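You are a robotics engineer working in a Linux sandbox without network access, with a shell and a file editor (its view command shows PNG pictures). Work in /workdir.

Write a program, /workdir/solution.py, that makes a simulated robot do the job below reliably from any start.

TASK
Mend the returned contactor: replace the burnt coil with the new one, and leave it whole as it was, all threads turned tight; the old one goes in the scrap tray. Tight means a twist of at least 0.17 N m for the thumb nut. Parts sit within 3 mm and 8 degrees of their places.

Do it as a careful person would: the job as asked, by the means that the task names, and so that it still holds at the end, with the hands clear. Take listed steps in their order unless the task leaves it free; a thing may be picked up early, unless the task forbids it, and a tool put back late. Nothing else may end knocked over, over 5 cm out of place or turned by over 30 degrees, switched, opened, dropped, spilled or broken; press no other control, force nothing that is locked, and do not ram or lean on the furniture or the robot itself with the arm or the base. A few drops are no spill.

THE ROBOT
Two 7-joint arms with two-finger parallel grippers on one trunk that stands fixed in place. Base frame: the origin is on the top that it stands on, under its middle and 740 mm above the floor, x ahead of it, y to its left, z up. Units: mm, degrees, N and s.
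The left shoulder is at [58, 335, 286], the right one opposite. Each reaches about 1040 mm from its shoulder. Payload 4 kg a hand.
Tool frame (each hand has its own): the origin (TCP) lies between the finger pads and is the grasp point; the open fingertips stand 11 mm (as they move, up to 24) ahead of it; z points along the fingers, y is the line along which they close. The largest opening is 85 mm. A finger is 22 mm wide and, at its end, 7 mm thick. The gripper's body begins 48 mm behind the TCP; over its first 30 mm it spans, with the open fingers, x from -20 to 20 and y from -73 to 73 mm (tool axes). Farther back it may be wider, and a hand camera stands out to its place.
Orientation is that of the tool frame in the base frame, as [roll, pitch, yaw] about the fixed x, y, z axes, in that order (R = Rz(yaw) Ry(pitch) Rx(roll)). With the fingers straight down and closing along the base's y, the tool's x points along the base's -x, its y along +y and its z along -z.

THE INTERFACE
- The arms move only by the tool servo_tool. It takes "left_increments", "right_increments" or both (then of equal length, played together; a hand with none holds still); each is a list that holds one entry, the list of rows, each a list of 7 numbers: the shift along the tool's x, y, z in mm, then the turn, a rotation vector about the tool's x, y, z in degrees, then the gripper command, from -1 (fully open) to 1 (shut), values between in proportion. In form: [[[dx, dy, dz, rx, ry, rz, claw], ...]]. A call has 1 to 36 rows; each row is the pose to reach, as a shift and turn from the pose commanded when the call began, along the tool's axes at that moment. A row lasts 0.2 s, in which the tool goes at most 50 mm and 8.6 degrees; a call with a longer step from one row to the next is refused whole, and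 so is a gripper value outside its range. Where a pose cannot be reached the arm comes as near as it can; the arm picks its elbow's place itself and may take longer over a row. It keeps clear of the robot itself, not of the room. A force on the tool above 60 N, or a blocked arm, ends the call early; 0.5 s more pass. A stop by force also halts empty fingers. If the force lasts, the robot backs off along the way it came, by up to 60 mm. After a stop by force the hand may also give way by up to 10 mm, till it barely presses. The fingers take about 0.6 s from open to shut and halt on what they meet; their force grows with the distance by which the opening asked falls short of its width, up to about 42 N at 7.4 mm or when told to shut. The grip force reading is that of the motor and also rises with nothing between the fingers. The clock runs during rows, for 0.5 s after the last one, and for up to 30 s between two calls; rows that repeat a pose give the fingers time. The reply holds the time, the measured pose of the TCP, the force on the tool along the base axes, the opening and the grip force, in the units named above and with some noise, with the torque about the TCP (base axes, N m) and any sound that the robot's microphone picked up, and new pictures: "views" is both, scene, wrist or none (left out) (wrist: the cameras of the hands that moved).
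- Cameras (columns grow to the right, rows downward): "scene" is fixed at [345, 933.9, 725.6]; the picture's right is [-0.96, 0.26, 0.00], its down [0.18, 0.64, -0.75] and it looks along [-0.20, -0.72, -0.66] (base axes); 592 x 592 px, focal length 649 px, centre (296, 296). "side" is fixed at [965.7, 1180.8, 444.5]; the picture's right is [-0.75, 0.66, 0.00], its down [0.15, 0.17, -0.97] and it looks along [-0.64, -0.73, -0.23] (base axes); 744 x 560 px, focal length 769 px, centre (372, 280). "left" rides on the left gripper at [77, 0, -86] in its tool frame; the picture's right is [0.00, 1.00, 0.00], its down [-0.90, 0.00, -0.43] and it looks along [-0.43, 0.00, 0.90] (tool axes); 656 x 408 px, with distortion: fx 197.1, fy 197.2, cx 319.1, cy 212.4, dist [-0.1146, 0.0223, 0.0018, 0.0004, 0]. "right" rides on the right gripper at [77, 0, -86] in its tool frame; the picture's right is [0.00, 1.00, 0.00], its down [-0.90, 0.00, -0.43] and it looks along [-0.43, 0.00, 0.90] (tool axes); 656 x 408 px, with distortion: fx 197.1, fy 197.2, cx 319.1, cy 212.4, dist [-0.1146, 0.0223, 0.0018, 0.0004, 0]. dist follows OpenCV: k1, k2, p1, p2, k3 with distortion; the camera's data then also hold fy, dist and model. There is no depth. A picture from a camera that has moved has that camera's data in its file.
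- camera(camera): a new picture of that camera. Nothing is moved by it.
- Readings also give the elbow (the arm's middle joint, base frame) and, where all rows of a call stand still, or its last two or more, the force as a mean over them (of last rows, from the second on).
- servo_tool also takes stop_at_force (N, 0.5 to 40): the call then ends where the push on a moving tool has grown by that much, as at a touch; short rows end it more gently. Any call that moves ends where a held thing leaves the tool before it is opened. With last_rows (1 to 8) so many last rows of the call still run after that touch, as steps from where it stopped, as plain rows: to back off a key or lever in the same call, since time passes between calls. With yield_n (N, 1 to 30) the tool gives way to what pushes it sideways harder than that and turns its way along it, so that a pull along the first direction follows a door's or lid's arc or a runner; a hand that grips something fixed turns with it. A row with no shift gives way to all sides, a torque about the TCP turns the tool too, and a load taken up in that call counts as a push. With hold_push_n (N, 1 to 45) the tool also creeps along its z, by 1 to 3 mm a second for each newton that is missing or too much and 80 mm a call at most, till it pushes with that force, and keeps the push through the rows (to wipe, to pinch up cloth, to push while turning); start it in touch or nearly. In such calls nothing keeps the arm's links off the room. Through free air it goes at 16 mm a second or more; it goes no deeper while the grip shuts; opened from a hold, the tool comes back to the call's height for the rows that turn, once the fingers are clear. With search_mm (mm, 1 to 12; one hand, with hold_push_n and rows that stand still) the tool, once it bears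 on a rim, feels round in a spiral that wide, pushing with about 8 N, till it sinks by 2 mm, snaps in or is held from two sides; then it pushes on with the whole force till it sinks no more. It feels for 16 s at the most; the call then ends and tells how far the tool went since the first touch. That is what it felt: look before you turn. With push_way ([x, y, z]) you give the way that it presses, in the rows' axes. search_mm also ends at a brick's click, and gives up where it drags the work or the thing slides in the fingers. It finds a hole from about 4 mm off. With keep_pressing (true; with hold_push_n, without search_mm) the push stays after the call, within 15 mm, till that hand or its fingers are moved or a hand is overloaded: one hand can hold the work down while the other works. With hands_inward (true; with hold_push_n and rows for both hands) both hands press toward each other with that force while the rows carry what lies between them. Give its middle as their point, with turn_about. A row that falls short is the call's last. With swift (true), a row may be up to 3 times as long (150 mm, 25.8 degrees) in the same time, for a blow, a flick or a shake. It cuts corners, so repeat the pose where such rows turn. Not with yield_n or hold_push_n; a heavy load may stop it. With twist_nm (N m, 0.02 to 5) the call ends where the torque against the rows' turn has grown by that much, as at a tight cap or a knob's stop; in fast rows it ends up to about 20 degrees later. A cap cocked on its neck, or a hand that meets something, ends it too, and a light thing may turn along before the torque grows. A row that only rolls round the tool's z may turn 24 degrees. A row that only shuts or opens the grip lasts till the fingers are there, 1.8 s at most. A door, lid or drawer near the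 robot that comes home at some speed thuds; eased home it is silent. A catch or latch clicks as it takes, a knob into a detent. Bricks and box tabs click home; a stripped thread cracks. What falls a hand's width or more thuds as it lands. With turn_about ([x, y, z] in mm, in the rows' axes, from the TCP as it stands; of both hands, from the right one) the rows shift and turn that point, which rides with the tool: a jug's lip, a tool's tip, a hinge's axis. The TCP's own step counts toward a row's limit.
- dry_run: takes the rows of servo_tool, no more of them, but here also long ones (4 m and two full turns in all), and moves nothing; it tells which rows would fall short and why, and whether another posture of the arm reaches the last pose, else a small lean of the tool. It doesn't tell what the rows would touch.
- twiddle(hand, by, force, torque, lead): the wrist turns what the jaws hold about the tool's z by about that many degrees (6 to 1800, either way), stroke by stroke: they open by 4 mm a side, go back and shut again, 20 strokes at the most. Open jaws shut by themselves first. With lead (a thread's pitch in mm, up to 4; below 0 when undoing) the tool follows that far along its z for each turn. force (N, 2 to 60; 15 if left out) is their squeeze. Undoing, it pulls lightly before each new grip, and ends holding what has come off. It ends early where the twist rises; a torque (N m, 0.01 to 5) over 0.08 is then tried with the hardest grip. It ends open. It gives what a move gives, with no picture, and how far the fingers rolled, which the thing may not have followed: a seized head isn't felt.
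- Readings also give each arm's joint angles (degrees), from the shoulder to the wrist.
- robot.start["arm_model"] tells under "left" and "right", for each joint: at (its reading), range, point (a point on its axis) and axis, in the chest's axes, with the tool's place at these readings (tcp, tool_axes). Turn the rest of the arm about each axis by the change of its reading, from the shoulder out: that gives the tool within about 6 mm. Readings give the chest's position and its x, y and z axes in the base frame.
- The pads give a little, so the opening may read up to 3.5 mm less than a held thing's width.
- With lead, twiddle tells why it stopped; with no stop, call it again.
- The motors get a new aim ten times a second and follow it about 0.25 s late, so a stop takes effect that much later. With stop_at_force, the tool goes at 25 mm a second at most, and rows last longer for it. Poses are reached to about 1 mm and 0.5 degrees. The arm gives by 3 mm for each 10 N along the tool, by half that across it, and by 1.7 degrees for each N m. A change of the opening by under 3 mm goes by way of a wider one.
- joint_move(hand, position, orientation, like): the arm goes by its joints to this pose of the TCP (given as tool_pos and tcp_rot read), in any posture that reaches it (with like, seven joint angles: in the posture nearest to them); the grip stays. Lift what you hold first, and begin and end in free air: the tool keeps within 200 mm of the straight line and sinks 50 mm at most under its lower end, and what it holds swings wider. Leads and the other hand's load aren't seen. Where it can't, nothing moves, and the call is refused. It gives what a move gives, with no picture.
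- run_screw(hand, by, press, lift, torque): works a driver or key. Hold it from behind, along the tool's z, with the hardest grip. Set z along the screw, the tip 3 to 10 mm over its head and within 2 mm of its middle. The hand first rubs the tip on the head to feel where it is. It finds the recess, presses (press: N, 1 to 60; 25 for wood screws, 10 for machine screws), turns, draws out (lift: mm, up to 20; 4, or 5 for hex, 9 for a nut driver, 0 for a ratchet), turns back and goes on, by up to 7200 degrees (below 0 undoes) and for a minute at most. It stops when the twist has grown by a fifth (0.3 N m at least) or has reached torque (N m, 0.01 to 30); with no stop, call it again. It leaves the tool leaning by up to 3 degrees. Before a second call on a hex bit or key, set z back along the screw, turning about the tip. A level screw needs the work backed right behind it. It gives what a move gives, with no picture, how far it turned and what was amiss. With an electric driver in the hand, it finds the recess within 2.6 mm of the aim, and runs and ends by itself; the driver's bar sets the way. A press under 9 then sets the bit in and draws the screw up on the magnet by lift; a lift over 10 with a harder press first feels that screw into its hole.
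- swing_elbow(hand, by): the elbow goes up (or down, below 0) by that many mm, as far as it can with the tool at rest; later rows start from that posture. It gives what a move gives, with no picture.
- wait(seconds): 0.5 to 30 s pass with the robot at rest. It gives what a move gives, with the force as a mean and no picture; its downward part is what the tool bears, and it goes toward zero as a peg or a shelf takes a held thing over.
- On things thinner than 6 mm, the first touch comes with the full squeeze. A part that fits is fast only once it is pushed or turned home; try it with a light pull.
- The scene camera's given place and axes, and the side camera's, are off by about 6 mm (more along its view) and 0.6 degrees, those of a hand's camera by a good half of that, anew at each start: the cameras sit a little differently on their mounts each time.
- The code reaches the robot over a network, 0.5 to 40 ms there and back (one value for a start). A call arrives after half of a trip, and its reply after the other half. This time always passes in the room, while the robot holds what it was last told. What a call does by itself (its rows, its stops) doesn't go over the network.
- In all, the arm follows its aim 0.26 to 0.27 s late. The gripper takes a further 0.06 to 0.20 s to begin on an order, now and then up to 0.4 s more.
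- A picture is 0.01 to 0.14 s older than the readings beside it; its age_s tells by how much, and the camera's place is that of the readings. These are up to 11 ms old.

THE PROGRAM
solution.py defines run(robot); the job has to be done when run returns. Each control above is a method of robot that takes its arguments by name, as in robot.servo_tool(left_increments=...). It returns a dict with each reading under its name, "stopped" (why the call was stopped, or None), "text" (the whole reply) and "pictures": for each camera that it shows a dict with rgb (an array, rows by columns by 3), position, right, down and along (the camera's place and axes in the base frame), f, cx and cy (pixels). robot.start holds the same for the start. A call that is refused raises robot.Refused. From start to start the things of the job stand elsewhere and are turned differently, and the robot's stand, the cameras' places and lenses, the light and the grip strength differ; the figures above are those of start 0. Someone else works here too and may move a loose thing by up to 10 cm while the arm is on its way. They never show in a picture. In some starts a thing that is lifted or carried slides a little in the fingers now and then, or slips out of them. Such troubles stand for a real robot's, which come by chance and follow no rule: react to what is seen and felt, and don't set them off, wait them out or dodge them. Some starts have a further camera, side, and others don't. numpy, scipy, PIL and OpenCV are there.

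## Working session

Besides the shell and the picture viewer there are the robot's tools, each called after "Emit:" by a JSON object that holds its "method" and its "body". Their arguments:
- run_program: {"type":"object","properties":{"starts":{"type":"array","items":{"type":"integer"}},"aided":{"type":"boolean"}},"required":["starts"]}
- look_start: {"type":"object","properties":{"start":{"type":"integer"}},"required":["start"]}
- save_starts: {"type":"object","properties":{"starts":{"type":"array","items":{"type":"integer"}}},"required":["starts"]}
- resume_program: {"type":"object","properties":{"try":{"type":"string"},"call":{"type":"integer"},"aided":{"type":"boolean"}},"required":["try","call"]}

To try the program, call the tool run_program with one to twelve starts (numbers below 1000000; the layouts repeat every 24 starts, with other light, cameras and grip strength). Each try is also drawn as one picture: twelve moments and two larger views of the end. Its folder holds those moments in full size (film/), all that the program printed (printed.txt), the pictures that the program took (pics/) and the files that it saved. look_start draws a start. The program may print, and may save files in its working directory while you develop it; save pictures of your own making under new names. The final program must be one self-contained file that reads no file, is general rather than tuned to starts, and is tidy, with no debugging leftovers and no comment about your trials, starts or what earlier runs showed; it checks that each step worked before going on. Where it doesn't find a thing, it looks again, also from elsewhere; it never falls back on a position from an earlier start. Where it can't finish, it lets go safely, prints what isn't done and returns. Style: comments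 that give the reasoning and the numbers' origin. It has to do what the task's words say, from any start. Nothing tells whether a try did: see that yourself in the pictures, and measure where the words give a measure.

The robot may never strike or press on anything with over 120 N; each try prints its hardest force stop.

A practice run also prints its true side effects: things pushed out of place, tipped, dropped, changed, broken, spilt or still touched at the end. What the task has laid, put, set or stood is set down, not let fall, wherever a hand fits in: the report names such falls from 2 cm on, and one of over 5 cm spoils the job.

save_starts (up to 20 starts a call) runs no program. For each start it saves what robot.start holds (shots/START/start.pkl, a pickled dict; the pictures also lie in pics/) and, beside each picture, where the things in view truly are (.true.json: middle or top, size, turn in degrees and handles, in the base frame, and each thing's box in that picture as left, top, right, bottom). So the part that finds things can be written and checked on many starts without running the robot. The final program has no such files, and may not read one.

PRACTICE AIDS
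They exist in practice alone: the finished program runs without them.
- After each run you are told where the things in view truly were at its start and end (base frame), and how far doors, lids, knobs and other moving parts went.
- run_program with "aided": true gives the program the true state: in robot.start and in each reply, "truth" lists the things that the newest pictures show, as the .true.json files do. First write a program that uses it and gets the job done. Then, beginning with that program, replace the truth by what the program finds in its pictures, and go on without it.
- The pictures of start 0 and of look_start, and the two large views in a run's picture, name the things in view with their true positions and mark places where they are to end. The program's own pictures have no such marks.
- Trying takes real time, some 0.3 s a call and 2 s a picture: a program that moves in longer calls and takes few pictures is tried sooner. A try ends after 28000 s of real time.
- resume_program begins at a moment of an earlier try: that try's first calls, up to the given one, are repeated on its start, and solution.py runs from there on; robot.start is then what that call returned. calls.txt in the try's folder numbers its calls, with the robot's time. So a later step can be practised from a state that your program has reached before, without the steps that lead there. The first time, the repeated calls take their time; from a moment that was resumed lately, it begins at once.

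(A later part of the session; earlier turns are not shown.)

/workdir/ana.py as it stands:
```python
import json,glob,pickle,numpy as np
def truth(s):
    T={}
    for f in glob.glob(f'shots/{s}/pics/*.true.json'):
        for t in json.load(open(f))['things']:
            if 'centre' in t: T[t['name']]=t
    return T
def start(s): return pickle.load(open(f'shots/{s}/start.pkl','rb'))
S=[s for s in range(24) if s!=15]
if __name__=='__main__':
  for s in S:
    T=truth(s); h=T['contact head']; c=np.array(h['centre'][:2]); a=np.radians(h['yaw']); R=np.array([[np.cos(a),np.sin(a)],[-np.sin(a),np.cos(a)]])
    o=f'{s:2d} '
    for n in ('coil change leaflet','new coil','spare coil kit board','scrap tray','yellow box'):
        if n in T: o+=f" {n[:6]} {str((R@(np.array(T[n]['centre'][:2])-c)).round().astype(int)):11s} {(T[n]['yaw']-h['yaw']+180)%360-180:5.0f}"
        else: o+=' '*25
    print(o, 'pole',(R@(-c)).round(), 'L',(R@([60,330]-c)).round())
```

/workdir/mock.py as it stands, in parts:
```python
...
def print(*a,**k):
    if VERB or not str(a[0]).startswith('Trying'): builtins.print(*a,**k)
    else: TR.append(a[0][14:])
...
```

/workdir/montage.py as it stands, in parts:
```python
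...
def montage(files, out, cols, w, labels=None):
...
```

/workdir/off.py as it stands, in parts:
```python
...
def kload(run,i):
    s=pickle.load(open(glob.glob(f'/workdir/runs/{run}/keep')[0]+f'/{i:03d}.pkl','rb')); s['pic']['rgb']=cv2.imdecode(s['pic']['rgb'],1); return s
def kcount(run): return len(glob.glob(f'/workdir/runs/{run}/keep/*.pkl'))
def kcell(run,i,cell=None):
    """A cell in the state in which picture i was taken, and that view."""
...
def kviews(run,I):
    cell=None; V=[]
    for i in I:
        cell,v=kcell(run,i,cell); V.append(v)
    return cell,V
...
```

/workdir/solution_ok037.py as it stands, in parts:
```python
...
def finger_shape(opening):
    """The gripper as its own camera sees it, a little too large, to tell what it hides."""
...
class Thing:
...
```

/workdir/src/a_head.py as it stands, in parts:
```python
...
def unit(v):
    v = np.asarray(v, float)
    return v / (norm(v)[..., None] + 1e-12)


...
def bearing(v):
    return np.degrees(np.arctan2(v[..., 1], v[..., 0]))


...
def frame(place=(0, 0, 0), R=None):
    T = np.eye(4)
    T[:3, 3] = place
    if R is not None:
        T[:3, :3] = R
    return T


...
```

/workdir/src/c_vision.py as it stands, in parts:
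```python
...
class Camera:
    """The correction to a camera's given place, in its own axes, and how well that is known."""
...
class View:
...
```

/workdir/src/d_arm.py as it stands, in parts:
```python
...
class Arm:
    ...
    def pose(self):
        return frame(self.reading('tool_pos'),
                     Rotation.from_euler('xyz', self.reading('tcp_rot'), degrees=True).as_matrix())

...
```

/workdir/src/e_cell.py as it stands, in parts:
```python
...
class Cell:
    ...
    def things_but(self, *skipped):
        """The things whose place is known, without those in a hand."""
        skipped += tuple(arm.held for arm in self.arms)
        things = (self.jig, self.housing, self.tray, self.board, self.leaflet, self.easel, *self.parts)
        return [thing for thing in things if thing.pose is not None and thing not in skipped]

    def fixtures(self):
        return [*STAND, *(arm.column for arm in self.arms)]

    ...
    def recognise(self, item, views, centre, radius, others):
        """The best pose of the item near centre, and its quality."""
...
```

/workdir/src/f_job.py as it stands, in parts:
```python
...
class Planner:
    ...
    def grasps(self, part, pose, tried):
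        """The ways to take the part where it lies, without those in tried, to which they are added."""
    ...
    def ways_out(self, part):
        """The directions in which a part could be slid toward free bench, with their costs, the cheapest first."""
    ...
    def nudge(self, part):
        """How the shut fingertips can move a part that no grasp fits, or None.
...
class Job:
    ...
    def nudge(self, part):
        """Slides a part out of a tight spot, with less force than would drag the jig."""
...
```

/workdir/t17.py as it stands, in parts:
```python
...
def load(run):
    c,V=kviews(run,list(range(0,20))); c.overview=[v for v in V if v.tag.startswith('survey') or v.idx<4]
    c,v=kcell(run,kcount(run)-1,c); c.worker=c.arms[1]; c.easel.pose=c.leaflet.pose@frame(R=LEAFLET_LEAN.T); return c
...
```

View /workdir/runs/044_start965/film.png

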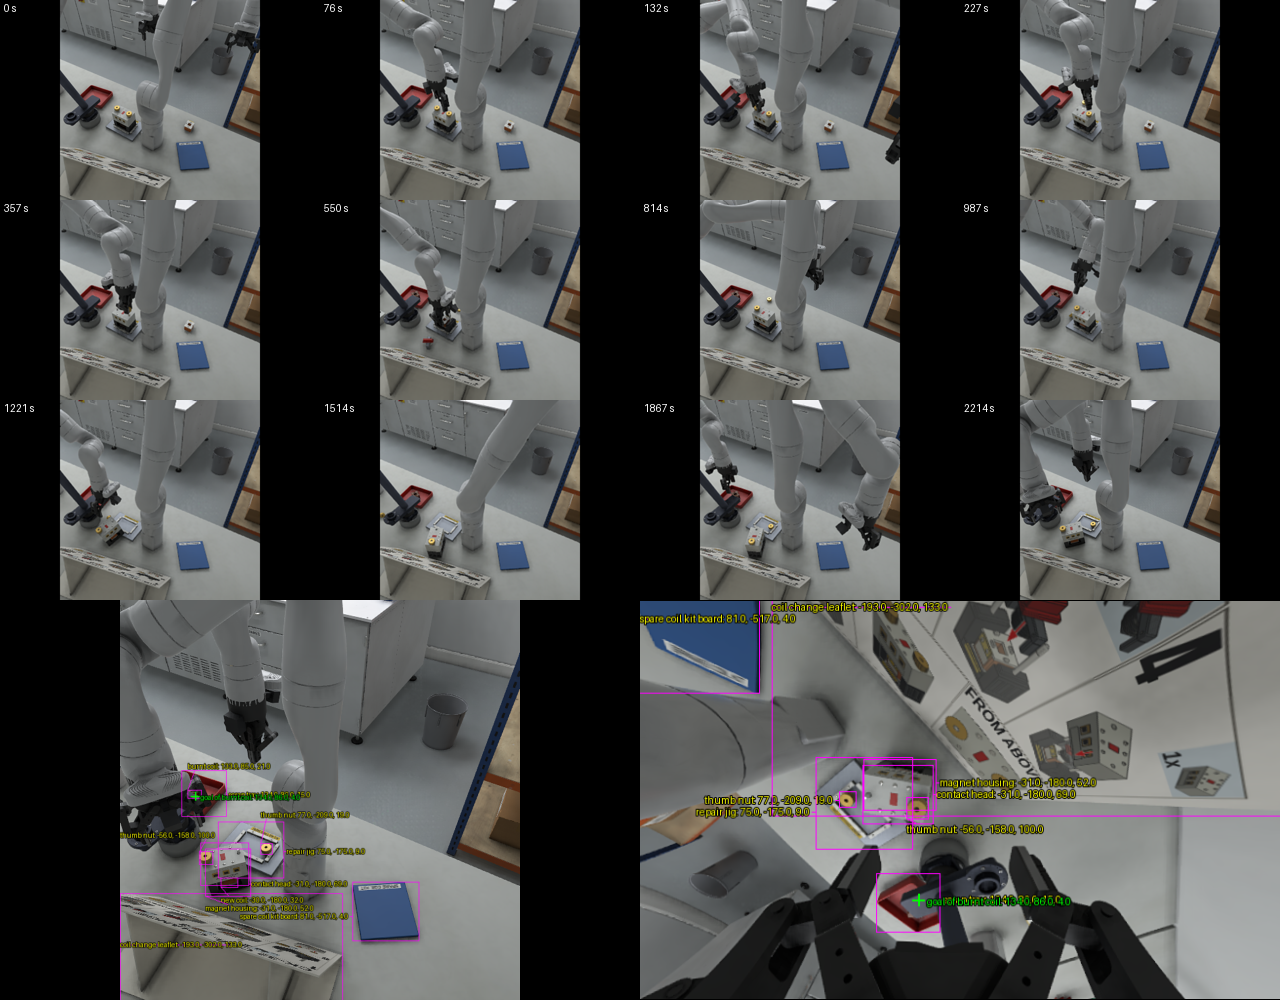

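```bash
cd /workdir/runs/044_start965 && ls . film | head -40; ls pics | wc -l; cat printed.txt; head -30 calls.txt | cut -c1-250; grep -n -i "stop" calls.txt | grep -vi "stop_at_force" | head -20 | cut -c1-300
```

```text
.:
calls.txt
film
film.png
pics
printed.txt
solution.py

film:
00_0s.png
01_76s.png
02_132s.png
03_227s.png
04_357s.png
05_550s.png
06_814s.png
07_987s.png
08_1221s.png
09_1514s.png
10_1867s.png
11_2214s.png
496
Trying again: the thumb nut is not where it was.
Trying again: the right arm was stopped on its way.
Trying again: the thumb nut slipped out of the fingers.
Trying again: there is no way to move the thumb nut.
Trying again: there is no way to move the thumb nut.
Trying again: there is no way to move the thumb nut.
Trying again: there is no way to move the thumb nut.
Trying again: the left arm was stopped on its way.
Trying again: there is no way to move the thumb nut.
Trying again: there is no way to move the thumb nut.
Trying again: there is no way to move the thumb nut.
Trying again: there is no way to move the thumb nut.
Trying again: there is no way to move the thumb nut.
Trying again: there is no way to move the thumb nut.
Trying again: the place for the thumb nut is not clear.
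Trying again: the thumb nut slipped out of the fingers.
Trying again: the right arm has no free way.
Trying again: the thumb nut slipped out of the fingers.
Trying again: the thumb nut does not sit right.
Trying again: there is no way to move the thumb nut.
Stopped: there is no way to move the thumb nut. Not done: put on and tighten a thumb nut.
1 4.1 s servo_tool
2 4.1 s camera
3 8.5 s servo_tool
4 8.6 s camera
5 12.9 s servo_tool
6 13.0 s camera
7 16.6 s servo_tool
8 16.6 s camera
9 21.0 s servo_tool
10 21.0 s camera
11 25.4 s servo_tool
12 25.4 s camera
13 38.4 s servo_tool
14 40.1 s servo_tool
15 43.3 s joint_move
16 47.5 s servo_tool
17 47.6 s camera
18 51.4 s servo_tool
19 51.4 s camera
20 56.6 s servo_tool
21 56.7 s camera
22 67.9 s servo_tool
23 67.9 s camera
24 69.5 s swing_elbow
25 72.4 s servo_tool
26 72.5 s camera
27 76.3 s servo_tool
28 76.5 s camera
29 80.4 s servo_tool
30 80.4 s camera
```

```bash
cd /workdir/runs/044_start965 && ls pics | head -12; ls pics | tail -4; cat pics/$(ls pics | grep json | sed -n 100p) | head -c 900; echo; awk '$2>690 && $2<1260' calls.txt | tr '\n' ';' | sed 's/ s / /g; s/servo_tool/st/g; s/camera/CAM/g'
```

```text
000_left.json
000_left.png
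000_right.json
000_right.png
000_scene.json
000_scene.png
000_side.json
000_side.png
002_left.json
002_left.png
005_left.json
005_left.png
990_left.json
990_left.png
996_left.json
996_left.png
{"position": [238.2, -71.5, 308.1], "right": [0.8673, -0.4977, 0.0006], "down": [-0.4493, -0.7825, 0.4311], "along": [-0.2141, -0.3742, -0.9023], "f": 197.1, "cx": 319.1, "cy": 212.4, "fy": 197.2, "dist": [-0.1146, 0.0223, 0.0018, 0.0004, 0], "model": "radial", "age_s": 0.028}
321 694.6 st;322 702.0 st;323 709.4 st;324 716.6 st;325 724.0 st;326 731.4 st;327 738.8 st;328 746.2 st;329 753.6 st;330 759.0 st;331 760.0 st;332 760.8 st;333 761.5 st;334 762.3 st;335 763.0 st;336 763.8 st;337 764.5 st;338 765.3 st;339 766.0 st;340 766.8 st;341 768.1 st;342 769.5 st;343 769.5 CAM;344 771.4 st;345 776.1 st;346 779.7 st;347 779.7 CAM;348 781.8 wait;349 783.2 st;350 784.8 swing_elbow;351 787.0 st;352 787.0 CAM;353 788.6 swing_elbow;354 791.6 st;355 791.7 CAM;356 796.2 st;357 799.0 st;358 799.0 CAM;359 802.3 swing_elbow;360 805.5 st;361 805.5 CAM;362 810.6 st;363 813.5 st;364 813.6 CAM;365 813.6 CAM;366 818.9 st;367 819.0 CAM;368 822.0 st;369 822.0 CAM;370 825.0 st;371 825.0 CAM;372 827.3 st;373 831.0 st;374 831.1 CAM;375 831.9 st;376 835.0 st;377 835.0 CAM;378 835.8 st;379 837.2 st;380 838.9 st;381 839.0 CAM;382 840.4 swing_elbow;383 841.3 st;384 843.3 wait;385 844.8 st;386 846.8 wait;387 848.1 st;388 849.5 st;389 851.1 st;390 854.3 st;391 854.3 CAM;392 857.3 st;393 857.3 CAM;394 862.1 st;395 865.5 st;396 865.5 CAM;397 868.4 swing_elbow;398 871.6 st;399 871.6 CAM;400 876.2 st;401 880.6 st;402 880.6 CAM;403 880.7 CAM;404 886.6 st;405 886.6 CAM;406 894.2 st;407 895.0 st;408 895.0 CAM;409 899.2 st;410 899.3 CAM;411 902.0 st;412 904.8 st;413 904.8 CAM;414 908.4 st;415 912.8 st;416 913.9 st;417 916.0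 wait;418 917.3 st;419 918.6 st;420 920.2 st;421 922.2 st;422 922.2 CAM;423 926.0 st;424 926.1 CAM;425 932.7 st;426 932.7 CAM;427 935.5 st;428 941.9 st;429 945.6 st;430 945.6 CAM;431 949.4 st;432 953.8 st;433 955.1 st;434 957.2 wait;435 958.5 st;436 959.9 st;437 961.5 st;438 964.6 st;439 964.7 CAM;440 971.3 st;441 971.3 CAM;442 977.8 st;443 977.8 CAM;444 981.3 st;445 987.3 st;446 990.4 st;447 990.5 CAM;448 994.0 st;449 998.0 st;450 999.4 st;451 1001.4 wait;452 1002.8 st;453 1004.2 st;454 1005.7 st;455 1010.5 st;456 1010.6 CAM;457 1014.0 st;458 1014.0 CAM;459 1020.2 st;460 1020.9 st;461 1021.0 CAM;462 1024.3 st;463 1026.0 swing_elbow;464 1031.0 st;465 1035.8 st;466 1037.9 st;467 1038.0 CAM;468 1041.6 st;469 1043.7 st;470 1047.4 st;471 1048.6 st;472 1050.6 wait;473 1051.8 st;474 1053.3 st;475 1057.5 st;476 1057.6 CAM;477 1064.0 st;478 1064.0 CAM;479 1069.8 st;480 1072.6 st;481 1072.6 CAM;482 1075.9 st;483 1077.5 swing_elbow;484 1083.0 st;485 1085.1 wait;486 1086.4 st;487 1088.8 st;488 1091.7 st;489 1091.8 CAM;490 1095.4 st;491 1097.5 st;492 1101.3 st;493 1102.4 st;494 1104.4 wait;495 1105.8 st;496 1107.4 st;497 1113.4 st;498 1113.4 CAM;499 1119.2 st;500 1121.2 st;501 1121.2 CAM;502 1128.4 st;503 1128.5 CAM;504 1131.5 st;505 1133.3 swing_elbow;506 1138.3 st;507 1139.2 st;508 1139.3 CAM;509 1142.8 st;510 1145.0 st;511 1148.7 st;512 1150.1 st;513 1152.1 wait;514 1153.2 st;515 1154.6 st;516 1156.0 st;517 1157.3 st;518 1158.9 st;519 1165.1 st;520 1165.1 CAM;521 1170.9 st;522 1172.9 st;523 1172.9 CAM;524 1180.1 st;525 1180.2 CAM;526 1183.5 st;527 1186.2 swing_elbow;528 1192.8 st;529 1194.8 st;530 1194.8 CAM;531 1198.4 st;532 1200.4 st;533 1204.2 st;534 1205.3 st;535 1207.4 wait;536 1208.7 st;537 1210.3 st;538 1216.3 st;539 1216.3 CAM;540 1221.3 st;541 1221.4 CAM;542 1228.0 st;543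 1228.0 CAM;544 1231.5 st;545 1233.8 swing_elbow;546 1238.2 st;547 1238.2 CAM;548 1241.8 st;549 1243.9 st;550 1247.7 st;551 1248.8 st;552 1250.8 wait;553 1252.2 st;554 1254.0 st;555 1258.3 st;556 1258.4 CAM;
```

```bash
cd /workdir/runs/044_start965 && ls pics | grep png | tr '\n' ' ' | fold -w 200 | head -30; cd /workdir; cat montage.py
```

```text
000_left.png 000_right.png 000_scene.png 000_side.png 002_left.png 005_left.png 007_left.png 010_right.png 012_right.png 015_right.png 022_left.png 024_left.png 027_left.png 030_left.png 033_left.png 
036_left.png 038_left.png 044_left.png 046_left.png 051_left.png 055_left.png 058_left.png 088_left.png 092_left.png 098_left.png 102_left.png 105_left.png 154_left.png 158_left.png 164_left.png 168_l
eft.png 171_left.png 175_left.png 179_left.png 185_left.png 190_left.png 193_left.png 198_left.png 200_left.png 206_left.png 210_left.png 213_left.png 216_left.png 220_left.png 225_left.png 227_left.p
ng 233_left.png 238_left.png 241_left.png 244_left.png 247_left.png 254_left.png 256_left.png 259_left.png 263_left.png 265_left.png 267_left.png 270_left.png 276_left.png 278_left.png 281_left.png 28
5_left.png 287_left.png 289_left.png 292_left.png 298_left.png 302_left.png 305_left.png 309_left.png 313_left.png 316_left.png 319_left.png 326_left.png 330_left.png 333_left.png 337_left.png 340_lef
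t.png 342_left.png 345_left.png 350_left.png 353_left.png 356_left.png 389_left.png 393_left.png 398_left.png 401_left.png 404_left.png 408_left.png 411_left.png 412_scene.png 414_left.png 416_left.pn
g 418_left.png 421_left.png 424_left.png 428_left.png 438_left.png 441_left.png 444_left.png 447_left.png 450_left.png 451_scene.png 453_left.png 456_left.png 458_left.png 461_left.png 470_left.png 47
2_left.png 475_left.png 479_left.png 488_left.png 490_left.png 492_left.png 497_left.png 506_left.png 508_left.png 511_left.png 517_left.png 527_left.png 529_left.png 532_left.png 540_left.png 550_lef
t.png 553_left.png 555_left.png 560_left.png 573_left.png 576_left.png 578_left.png 583_left.png 592_left.png 595_left.png 597_left.png 601_left.png 610_left.png 613_left.png 615_left.png 619_left.png
 633_left.png 637_left.png 639_left.png 644_left.png 655_left.png 658_left.png 661_left.png 666_left.png 669_left.png 673_left.png 677_left.png 683_left.png 691_left.png 694_left.png 697_left.png 701_
left.png 704_left.png 710_left.png 712_left.png 715_left.png 722_left.png 725_left.png 729_left.png 733_left.png 736_left.png 739_left.png 741_left.png 747_left.png 753_right.png 756_right.png 760_rig
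ht.png 767_right.png 773_right.png 778_left.png 781_left.png 785_left.png 791_left.png 793_left.png 795_left.png 797_left.png 800_left.png 801_scene.png 803_left.png 805_left.png 807_left.png 811_left
.png 814_left.png 817_left.png 823_left.png 825_left.png 828_left.png 833_left.png 836_left.png 838_left.png 840_left.png 842_left.png 845_left.png 846_scene.png 848_left.png 850_left.png 852_left.png
 854_left.png 857_left.png 860_left.png 862_left.png 866_left.png 870_left.png 873_left.png 876_left.png 878_left.png 882_right.png 885_right.png 887_right.png 889_right.png 891_right.png 897_right.pn
g 899_right.png 902_right.png 905_right.png 907_right.png 909_right.png 911_left.png 914_left.png 918_left.png 921_left.png 923_left.png 924_left.png 926_left.png 929_left.png 936_left.png 939_left.pn
g 945_right.png 948_right.png 951_right.png 954_left.png 956_left.png 959_right.png 962_right.png 965_right.png 968_left.png 970_left.png 972_left.png 975_left.png 977_left.png 980_left.png 983_left.p
ng 985_left.png 988_left.png 990_left.png 996_left.png from PIL import Image, ImageDraw
import sys
def montage(files, out, cols, w, labels=None):
    ims=[Image.open(f).convert('RGB') if isinstance(f,str) else f for f in files]
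    h=int(ims[0].height*w/ims[0].width)
    rows=(len(ims)+cols-1)//cols
    M=Image.new('RGB',(cols*w,rows*h))
    for i,im in enumerate(ims):
        im=im.resize((w,h),Image.LANCZOS)
        ImageDraw.Draw(im).text((3,3),str(labels[i] if labels else files[i]),fill=(255,255,0))
        M.paste(im,((i%cols)*w,(i//cols)*h))
    M.save(out)
```

```bash
cd /workdir && python3 - <<'E'
from montage import *
import glob,json
d='runs/044_start965/pics/'
F=sorted(glob.glob(d+'*.png')); N=lambda f:int(f.split('/')[-1][:3])
def mk(a,b,out):
    fs=[f for f in F if a<=N(f)<=b and 'scene' not in f]
    montage(fs,out,4,480,[f.split('/')[-1][:-4]+' '+str([round(x) for x in json.load(open(f[:-3]+'json'))['position']]) for f in fs])
mk(389,450,'pics/m.png'); mk(453,540,'pics/m2.png')
E
```

```text
(no output)
```

View /workdir/pics/m.png

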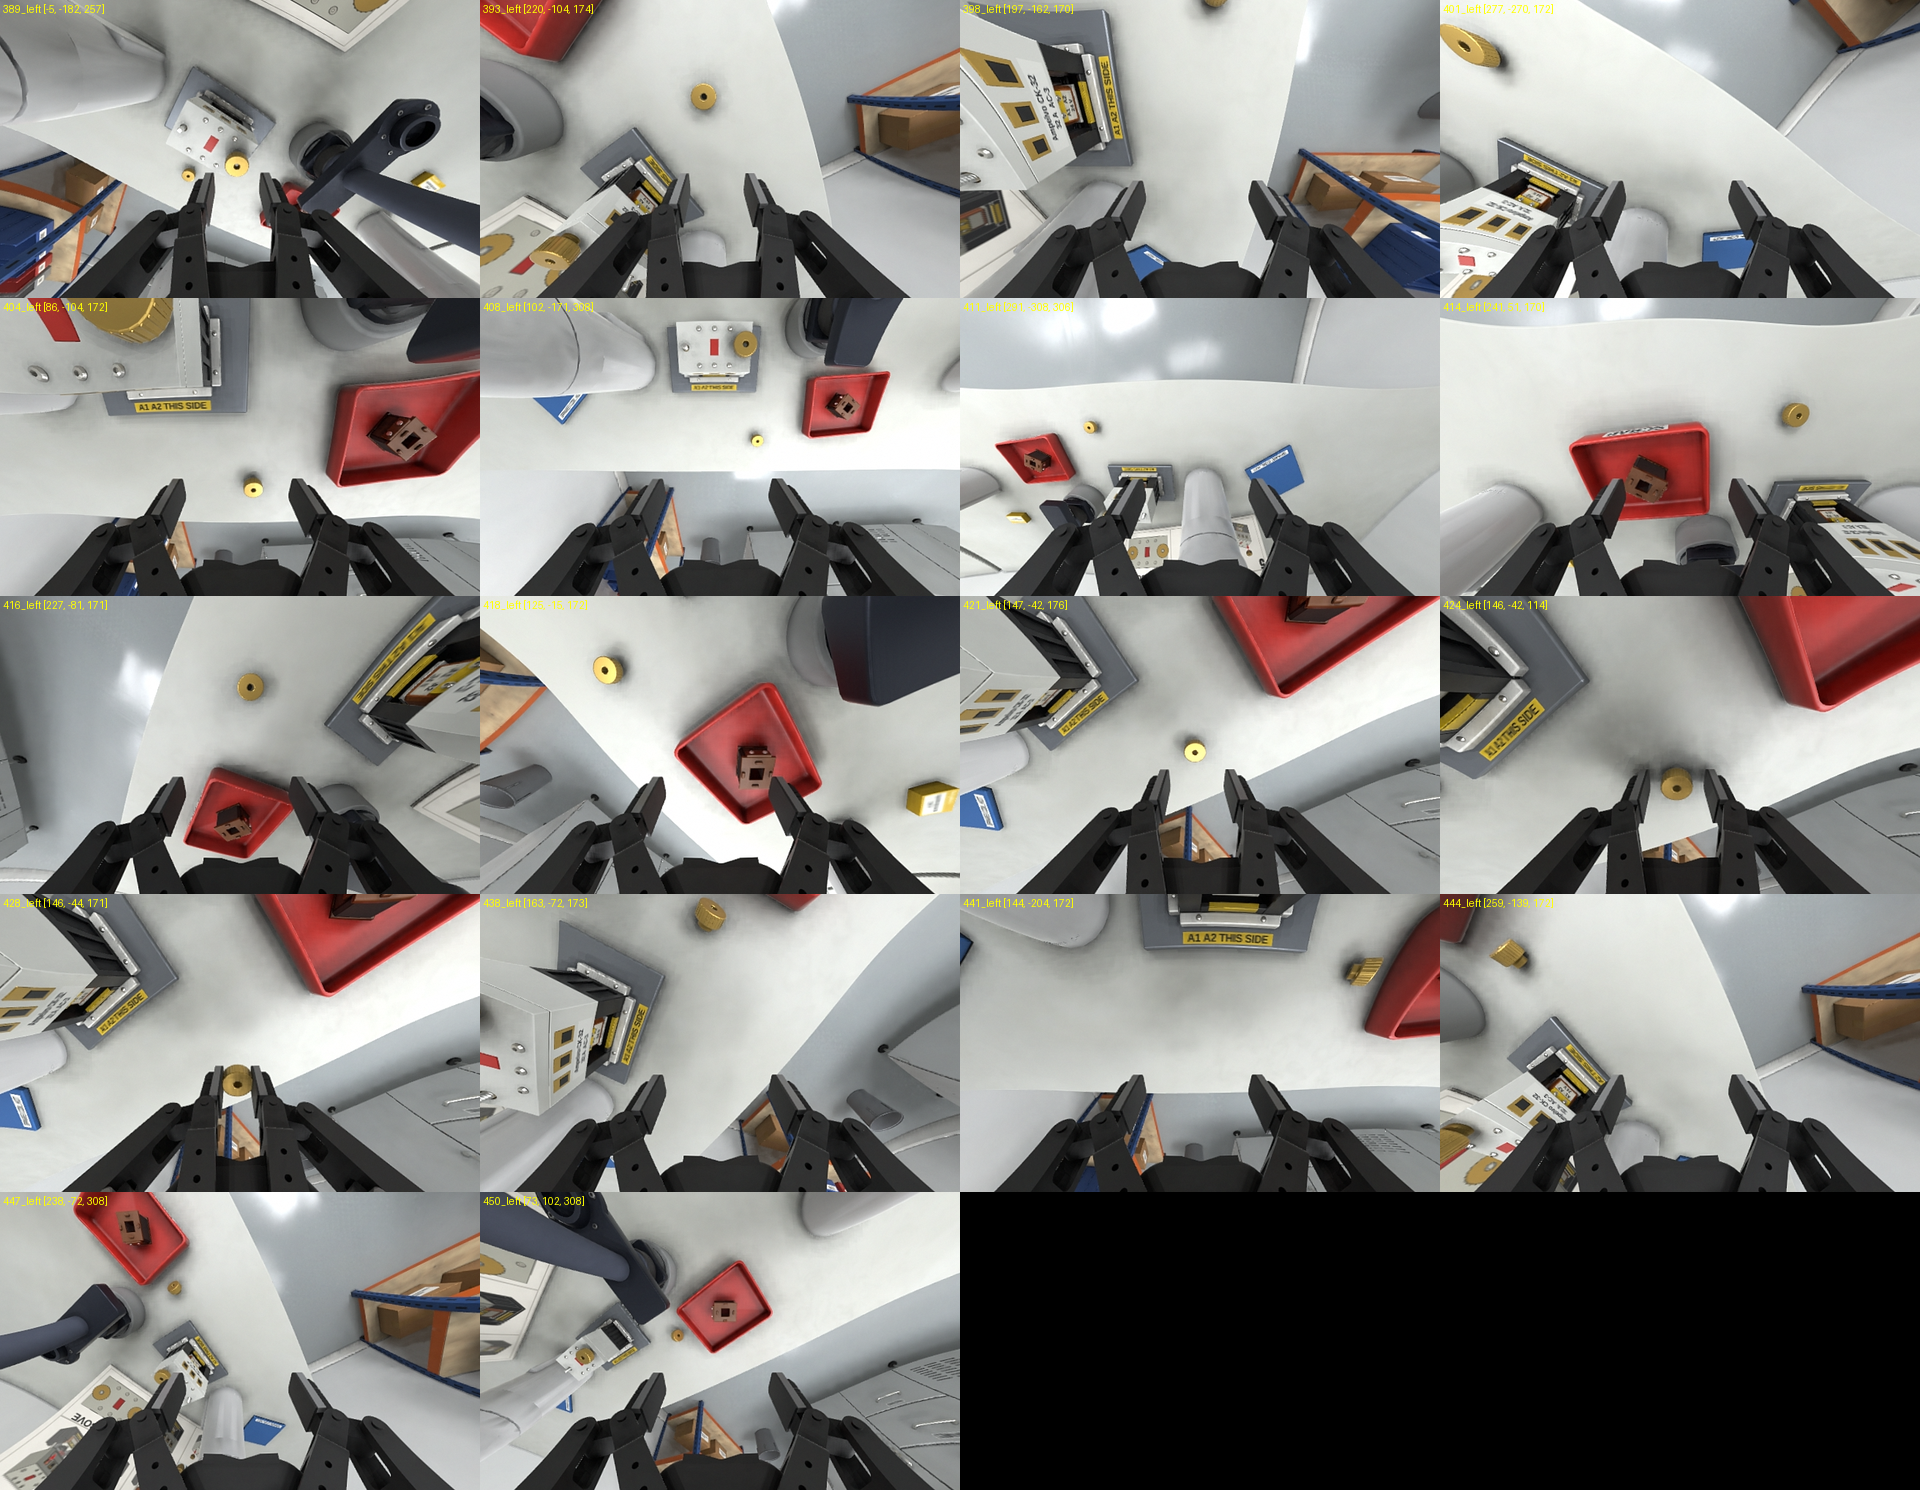

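View /workdir/pics/m2.png

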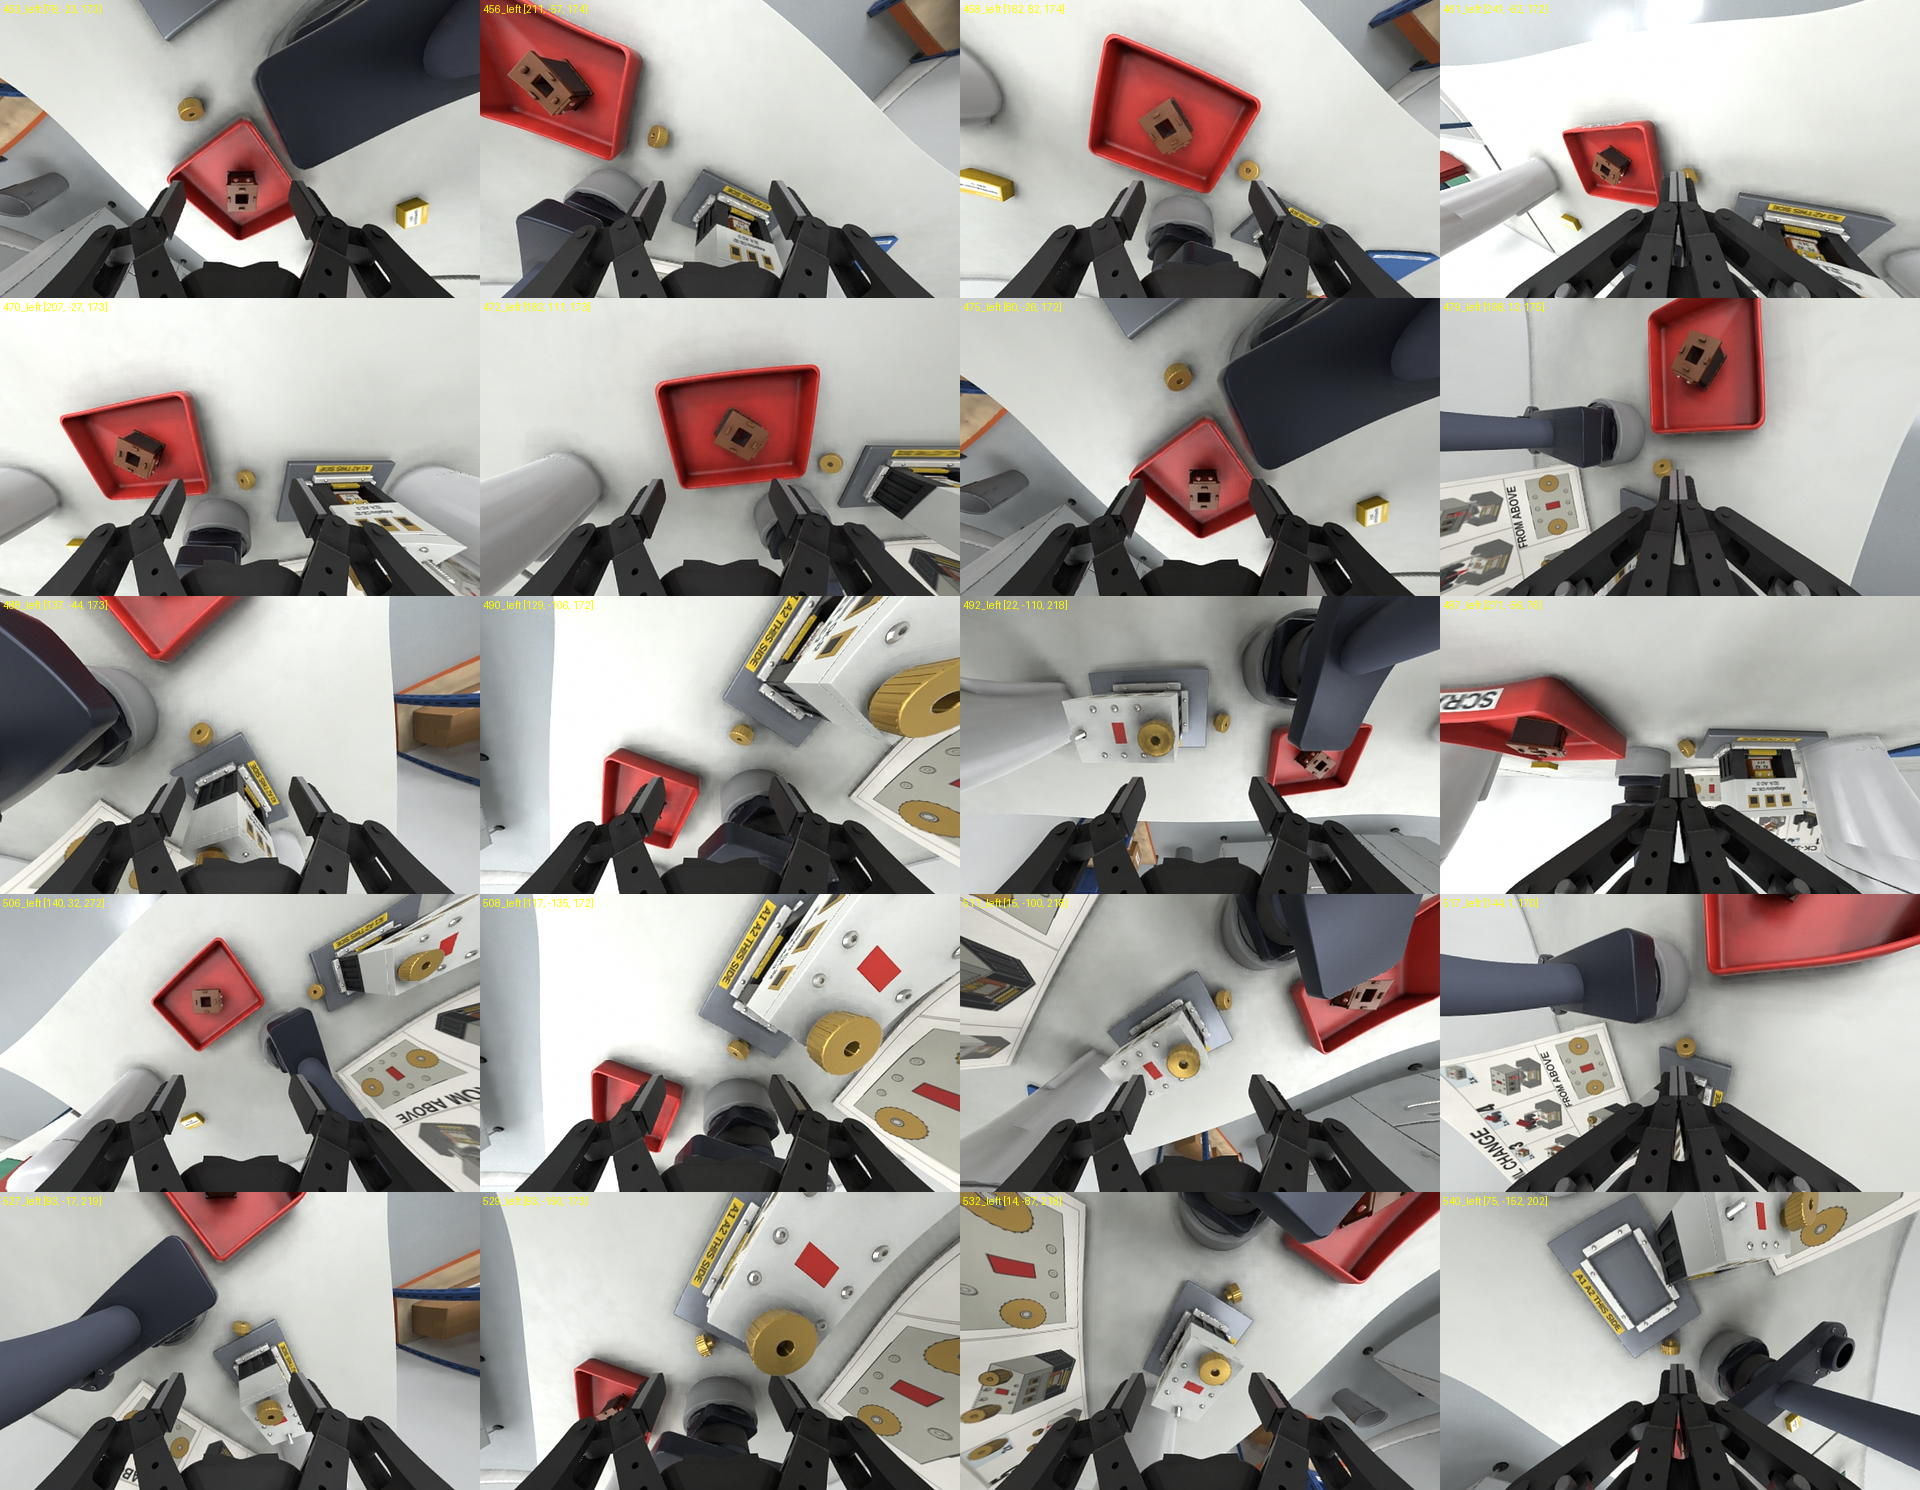

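```bash
cd /workdir && ls -d runs/0[34]*_start* | awk -F'start' '$2%24==5' ; cat > t43.py <<'E'
from off import *
import json
d='runs/044_start965/pics/'
def pic(n):
    f=glob.glob(d+f'{n:03d}_*.png')[0]; j=json.load(open(f[:-3]+'json')); j['rgb']=np.array(Image.open(f).convert('RGB')); return j
def tool_of(j):
    Rc=np.column_stack([j['right'],j['down'],j['along']]); Rm=np.column_stack([[0,1,0],unit([-0.9,0,-0.43]),unit([-0.43,0,0.9])])
    R=Rc@Rm.T; u,_,vt=np.linalg.svd(R); R=u@vt
    return frame(np.array(j['position'])-R@np.array([77,0,-86.]),R)
if __name__=='__main__':
    for n in (453,456,458,461,470,472,475,479,488,490,492,497,506,508,511,517,527,529,532,540):
        T=tool_of(pic(n)); print(n,T[:3,3],'z',np.round(T[:3,2]*100),'heading',round(bearing(T[:3,0])))
E
python3 t43.py
```

```text
runs/038_start53
runs/039_start101
runs/040_start485
runs/041_start605
runs/042_start725
runs/043_start845
runs/044_start965
453 [116.1  43.7  87.2] z [  -0.    0. -100.] heading -120
456 [144.1 -96.1  88. ] z [  -0.    0. -100.] heading 30
458 [115.7  43.   87.7] z [  -0.    0. -100.] heading 30
461 [164.  -35.   90.1] z [  0.  31. -95.] heading 0
470 [130.1 -26.8  87. ] z [   0.    0. -100.] heading 0
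472 [105.7 111.6  86.6] z [   0.    1. -100.] heading 0
475 [118.1  41.3  86.9] z [   0.    1. -100.] heading -120
479 [150.3 -36.   82.3] z [-48.  28. -83.] heading 85
488 [  98.6 -110.3   86.4] z [   0.    1. -100.] heading 60
490 [ 89.9 -39.6  86.5] z [   0.    0. -100.] heading -59
492 [  98.7 -109.4  132.2] z [  -0.    0. -100.] heading -180
497 [155.8 -56.8  75.1] z [-74.  -0. -67.] heading 1
506 [ 72.4  71.3 186.5] z [  -1.   -0. -100.] heading -30
508 [ 77.7 -68.4  85.9] z [  -0.    0. -100.] heading -60
511 [  81.2 -138.9  131.4] z [  -0.   -0. -100.] heading 150
517 [ 96.  -75.   98.4] z [-56.   1. -83.] heading 90
527 [ 54.  -83.1 132.6] z [   0.    0. -100.] heading 60
529 [ 54.  -82.6  87. ] z [  -0.    0. -100.] heading -60
532 [  52.2 -153.6  131.3] z [  -0.    0. -100.] heading 120
540 [ 85.6 -84.8 108.3] z [-31.   0. -95.] heading -119
```

```bash
cd /workdir && cat > t44.py <<'E'
from t43 import *
run='043_start845'
def setup(I,guess):
    k=max(i for i in range(kcount(run)) if 'check_seat:thumb' in str(kload(run,i)['tag']) and sum(f is not None for f in kload(run,i)['fitted'][:2])==1)
    cell,v=kcell(run,k)
    cell.worker=cell.arms[0]
    _,O=kviews(run,[i for i in range(kcount(run)) if i<17 and ('survey' in str(kload(run,i)['tag']) or i<4)]); cell.overview=O
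    nut=[n for n in cell.nuts if n.fitted is None][0]
    a=cell.arms[0]; V=[]
    for n in I:
        j=pic(n); T=tool_of(j)
        V.append(View(j,Camera(),[Thing('robot',finger_shape(85),T),*cell.fixtures()]))
    nut.pose=None
    nut.pose,s=cell.recognise(nut,V,np.array(guess,float),35,cell.things_but(nut))
    print('nut',nut.centre,'axis',np.round(nut.pose[:3,2],2).tolist(),s)
    return cell,nut
if __name__=='__main__':
    cells=[]
    for I,g in (((453,456,458),(130,-15,10)),((470,472,475),(110,-30,10)),((488,490,492),(85,-70,10))):
        cell,nut=setup(I,g); P=Planner(cell); cells.append(nut.pose)
        print('tray',cell.tray.centre,'jig',cell.jig.centre)
        print('grasps',[(g.arm.name,round(g.cost)) for g in P.grasps(nut,nut.pose,set())])
        print('ways',[(round(c),round(bearing(w))) for c,w in P.ways_out(nut)[:12]])
        n=P.nudge(nut); print(n and (n.arm.name,n.tool[:3,3],n.tool[:3,2]*100,round(bearing(n.shift)),n.on_top))
    pickle.dump(cells,open('n965.pkl','wb'))
E
OMP_NUM_THREADS=1 python3 t44.py
```

```text
nut [129.4 -29.1  10.8] axis [0.09, 0.74, 0.66] 0.880976995623465
tray [133.7  86.9  15. ] jig [  60.3 -174.3    8.5]
grasps []
ways [(67, -60), (69, -45), (69, -150), (72, -165), (74, -75), (75, -135), (78, -30), (82, 180), (84, -90), (86, -120), (89, -15), (93, 165)]
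('left', array([162.5, -17.1,  31.9]), array([  0. ,  30.9, -95.1]), -150, False)
nut [ 95.7 -44.8  17.7] axis [0.05, 0.78, 0.62] 0.8770842623433384
tray [133.7  86.9  15. ] jig [  60.3 -174.3    8.5]
grasps [('left', 100), ('left', 98), ('right', 166), ('right', 164)]
ways [(84, -30), (85, -15), (86, -150), (87, -135), (87, -165), (89, -120), (89, -45), (89, 180), (91, 0), (92, -105), (97, -90), (98, -60)]
('left', array([117.9, -18. ,  39. ]), array([-48.4,  28. , -82.9]), -120, False)
nut [ 76.7 -71.8   9.1] axis [0.02, 0.96, 0.27] 0.7617813231079216
tray [133.7  86.9  15. ] jig [  60.3 -174.3    8.5]
grasps []
ways [(83, 75), (83, 90), (84, 60), (85, 105), (87, 45), (91, 30), (91, 0), (94, -15), (95, 15), (101, 120), (102, 165), (106, 180)]
('left', array([ 82. , -68.3,  46.5]), array([-55.9,   0. , -82.9]), 60, True)
```

```bash
cd /workdir && cat mock.py; cat many.sh
```

```text
"""Kinematic mock with perfect vision: python3 mock.py LAYOUTS [drop chance] [seed]"""
from off import *
import random,traceback,builtins
def print(*a,**k):
    if VERB or not str(a[0]).startswith('Trying'): builtins.print(*a,**k)
    else: TR.append(a[0][14:])
TR=[]
import off; off.print=print
NAMES={'new coil':'new_coil','spare coil kit board':'board','scrap tray':'tray'}
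VERB=False
class M:
    Refused=Fake.Refused
    def __init__(s,start): s.start=start; s.calls=0; s.t=0; s.lifts=0; s.worst={}; s.tight=[]; s.othermoves=0; s.edge={}; s.rows=[]
    def camera(s,camera): return {'pictures':s.start['pictures']}
    def wait(s,seconds): return {'stopped':None,'left_ft_torque':[0,0,0],'right_ft_torque':[0,0,0]}
    def dry_run(s,**k): return {'text':''}
    def swing_elbow(s,**k): return {}
    def servo_tool(s,stop_at_force=None,twist_nm=None,hold_push_n=None,**k):
        (key,(rows,)),=k.items(); h=key.split('_')[0]; arm=s.cell.arms[h=='right']; T0=arm.pose; stop=None; s.calls+=1
        assert len(rows)<=36
        prev=np.eye(4); w=float(arm.reading('grip_width')); tools=[]
        for r in rows:
            D=frame(r[:3],rot(r[3:6])); d=inv(prev)@D; prev=D; a=rotvec(d[:3,:3])
            assert norm(d[:3,3])<=50 and (norm(a)<=8.6 or (norm(a[:2])<.01 and norm(a)<=24.001)),(d[:3,3],a)
            T=T0@D; w=(1-r[6])*42.5; s.t+=.2; tools.append(T)
            if arm.held:
                p=arm.held; P=T@arm.hold; low=apply(P,p.shape.hull)[:,2].min(); w=s.job.grasp.width
                e=s.edge.setdefault(p.name[:5],[999,0,0]); e[0]=min(e[0],round(apply(inv(s.cell.jig.pose),P[:3,3])[1]+235)); e[1]+=norm(d[:2,3]); s.rows.append(low) if not stop_at_force and norm(d[:2,3])>3 else 0; e[2]=max(e[2],round(low))
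                inside=norm((inv(s.cell.housing.pose)@P)[:2,3]-p.seat[:2,3])<3
                floor=p.seat[2,3]+THREAD*(p.shape is NUT) if inside else 4*(TRAY.distance(apply(inv(s.cell.tray.pose),P[:3,3]*(1,1,0)))<2)
                if not inside:
                    pts,rad=arm.spheres(T[None],w); low=min(low,(pts[0,:,2]-rad).min())
                if stop_at_force and low<floor-.2 and r[2]>0: stop='touch'; break
                if s.slip and low>floor+20 and random.random()<.3: s.slip=False; s.lost=p; p.pose=P; w=(1-r[6])*42.5; stop='left the tool'; break
            elif s.job.closing: w=s.job.closing
        if twist_nm==.12: stop='twist'; T=T0
        room=arm.posture(np.array(tools))[3].min()
        if room<-6: print('   ROOM',round(room),T[:3,3])
        g=gaps(*arm.spheres(np.array(tools),w),arm.other.links()+[arm.other.column]); s.tight.append((g.min().round(1),np.array(tools)[g.argmin()][:3,3].round().tolist(),bearing(np.array(tools)[g.argmin()][:3,0]).round(),arm.other.polar(arm.other.aim)[:2].round().tolist(),arm.held and arm.held.name))
        if arm is not s.cell.worker: s.othermoves+=1
        s.t+=.5
        return {'stopped':stop,h+'_tool_pos':T[:3,3],h+'_tcp_rot':Rotation.from_matrix(T[:3,:3]).as_euler('xyz',degrees=True),h+'_grip_width':w}
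def jp(s):
    e,w,_,_=s.posture(s.pose[None]); return [s.shoulder,s.shoulder+np.sign(s.shoulder[1])*5*unit(np.cross(Z,w[0]-s.shoulder)),0,e[0],0,w[0],0]
_jp=Arm.joint_points
Arm.joint_points=lambda s: jp(s) if hasattr(s,'shoulder') else _jp(s)
Arm.elbow_drift=lambda s:0
Arm.look=lambda s:None
Cell.confirm=lambda s,i,v,e=0:0
Cell.track_contactor=lambda s,v:None
Job.check_hold=lambda s,a,v:True
Arm.untwist=lambda s,*a:None
Cell.bare=lambda s,p:(lambda l:(l[...,1]>-235)&(np.abs(l[...,0])<800))(apply(inv(s.jig.pose),p))
Job.check_seat=lambda s,*a:None
Job.draw_up=lambda s,*a:FIRM
_take=Job.take
def take(s,part,g):
    s.closing=g.width; _take(s,part,g); s.closing=0; r=s.cell.robot; r.lifts+=1; r.slip=random.random()<r.chance
    if VERB: print('   take',part.name,g.arm.name,part.centre,'up',part.pose[2,:3],'lean',angle_between((part.pose@g.pose)[:3,2],-Z).round())
Job.take=take
def scatter(cell,part):
    for _ in range(500):
        R=rot(random.uniform(0,360)*Z)@random.choice(part.attitudes); place=part.centre*(1,1,0)+rot(random.uniform(0,360)*Z)@X*random.uniform(20,130)
        P=resting(part,R,place); L=load_spheres(part.shape)
        l=apply(inv(cell.easel.pose),place) if cell.easel.pose is not None else (999,0)
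        if not (abs(l[0])<215 and -5<l[1]<400) and apply(inv(cell.jig.pose),place)[1]>-170 and gaps(apply(P,L[:,:3])[None],L[:,3],cell.things_but(part)+cell.fixtures())[0]>0: part.pose=P; return
def examine(s,item,point,others):
    if getattr(s.robot,'lost',None) is item: return False
    n=len(s.look_at(point,max(item.shape.radius,40)+35,3))
    if n<2: print('   VIEWS',n,item.name,point)
    item.sure=n>0; return n>0
Cell.examine=examine
def search(s,item,others=None):
    if getattr(s.robot,'lost',None) is item: s.robot.lost=None; scatter(s,item); s.robot.drops.append(f'{item.name} up{item.pose[2,:3]} at{apply(inv(s.jig.pose),item.centre)[:2].round()}')
    if not s.examine(item,item.centre,[]): raise Stuck('no view')
Cell.search=search
_nudge=Job.nudge
def nudge(s,part):
    k=len(s.planner.nudged); _nudge(s,part)
    if len(s.planner.nudged)>k:
        _,way,top=s.planner.nudged[-1]; s.cell.robot.drops.append(f'nudge {part.name} {way} {top}'); s.cell.robot.nudges+=1
        P=shifted(part.pose,35*way); L=load_spheres(part.shape)
        if gaps(apply(P,L[:,:3])[None],L[:,3],s.cell.things_but(part)+s.cell.fixtures())[0]>-1: part.pose=P
Job.nudge=nudge
def setup(n):
    T=TRUTH[n]; r=M(ana.start(n)); r.slip=False; r.drops=[]; r.nudges=0; job=Job(r); job.closing=0; c=r.cell=job.cell; r.job=job
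    def P(t,sh): R=rot(t['yaw']*Z); return frame(np.array(t['centre'])-R@sh.centre,R)
    h=T['contact head']; c.jig.pose=frame((*h['centre'][:2],0),rot(h['yaw']*Z)); c.bench=c.jig.pose; c.place_housing(c.jig.pose)
    for k,a in NAMES.items():
        if k in T: it=getattr(c,a); it.pose=P(T[k],it.shape)
    if 'coil change leaflet' in T:
        t=T['coil change leaflet']; R=rot(t['yaw']*Z); c.leaflet.pose=frame(np.array([*t['centre'][:2],0])+R@(0,-95,0),R@LEAFLET_LEAN); c.easel.pose=c.leaflet.pose@frame(R=LEAFLET_LEAN.T)
    for p in c.contactor()[2:]: p.sure=True
    above=np.array([c.housing.pose@frame((x,0,z),down(0)) for x in (-34,34) for z in (58,200)])
    c.worker=max(c.arms,key=lambda arm:-np.abs(norm(above[:,:2,3]-arm.shoulder[:2])-480).max())
    return r,job
TRUTH={n:ana.truth(n) for n in ana.S}
FILL={'scrap tray':{2:(51,156,65),3:(125,140,-124),5:(134,86,97),8:(94,-188,-97),11:(94,170,-141),18:(40,490,96),17:(80,150,-120),20:(70,140,-150),10:(110,-150,-70),13:(80,-170,-100),16:(120,-160,-90),21:(90,-140,-110),22:(100,-180,-60)},
'coil change leaflet':{0:(-119,270,89),2:(-225,-208,105),5:(-193,-302,102),18:(-261,281,86),14:(-130,230,90)},
'spare coil kit board':{3:(558,629,-171),5:(81,-517,125),8:(88,453,-90),11:(434,621,-147),18:(57,-141,116)}}
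for k,d in FILL.items():
    for n,(x,y,a) in d.items(): TRUTH[n].setdefault(k,dict(centre=[x,y,15 if 'tray' in k else 4],yaw=a))
if __name__=='__main__':
    L=ana.S if sys.argv[1]=='all' else [int(x) for x in sys.argv[1].split(',')]; VERB=len(L)==1
    for n in L:
        random.seed(n*1000+int(sys.argv[3]) if len(sys.argv)>3 else 0)
        miss=[k for k in ('contact head','new coil','scrap tray') if k not in TRUTH[n]]
        if miss: print(n,'no truth for',miss); continue
        r,job=setup(n); r.chance=float(sys.argv[2]) if len(sys.argv)>2 else 0; t0=time.time(); res='ok'
        try:
            for t in job.tasks()[1:]: job.persist(*t[1:])
            job.let_go()
        except Stuck as e: res=f'STUCK {t[0]}: {e} LAST {r.drops[-1:]}'
        except Exception: res=traceback.format_exc()[-700:]
        print(n,job.cell.worker.name,res,'lifts',r.lifts,'drops',len(r.drops),'nudges',r.nudges,'t',round(r.t),'cpu',round(time.time()-t0),'tight',min([t[0] for t in r.tight],default=0),'other',r.othermoves,'strokes',[job.nut_grasp(k)[1] for k in job.cell.nuts] if res=='ok' else '',{t:TR.count(t) for t in TR if 'slipped' not in t},'edge',[v[0] for v in r.edge.values()],'len',int(sum(v[1] for v in r.edge.values())),'rows',len(r.rows),'mean h',round(np.mean(r.rows)),'>160:',(np.array(r.rows)>160).sum(),[v[2] for v in r.edge.values()],flush=True); TR.clear(); VERB and print(*sorted(r.tight,key=lambda t:t[0])[:12],sep='\n')
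#!/bin/bash
# many.sh CHANCE SEEDS... : two mock processes, results in mk_SEED.txt
c=$1; shift
printf '%s\n' "$@" | OMP_NUM_THREADS=1 xargs -P2 -I{} sh -c "python3 mock.py all $c {} > mk_{}.txt 2>&1"
```

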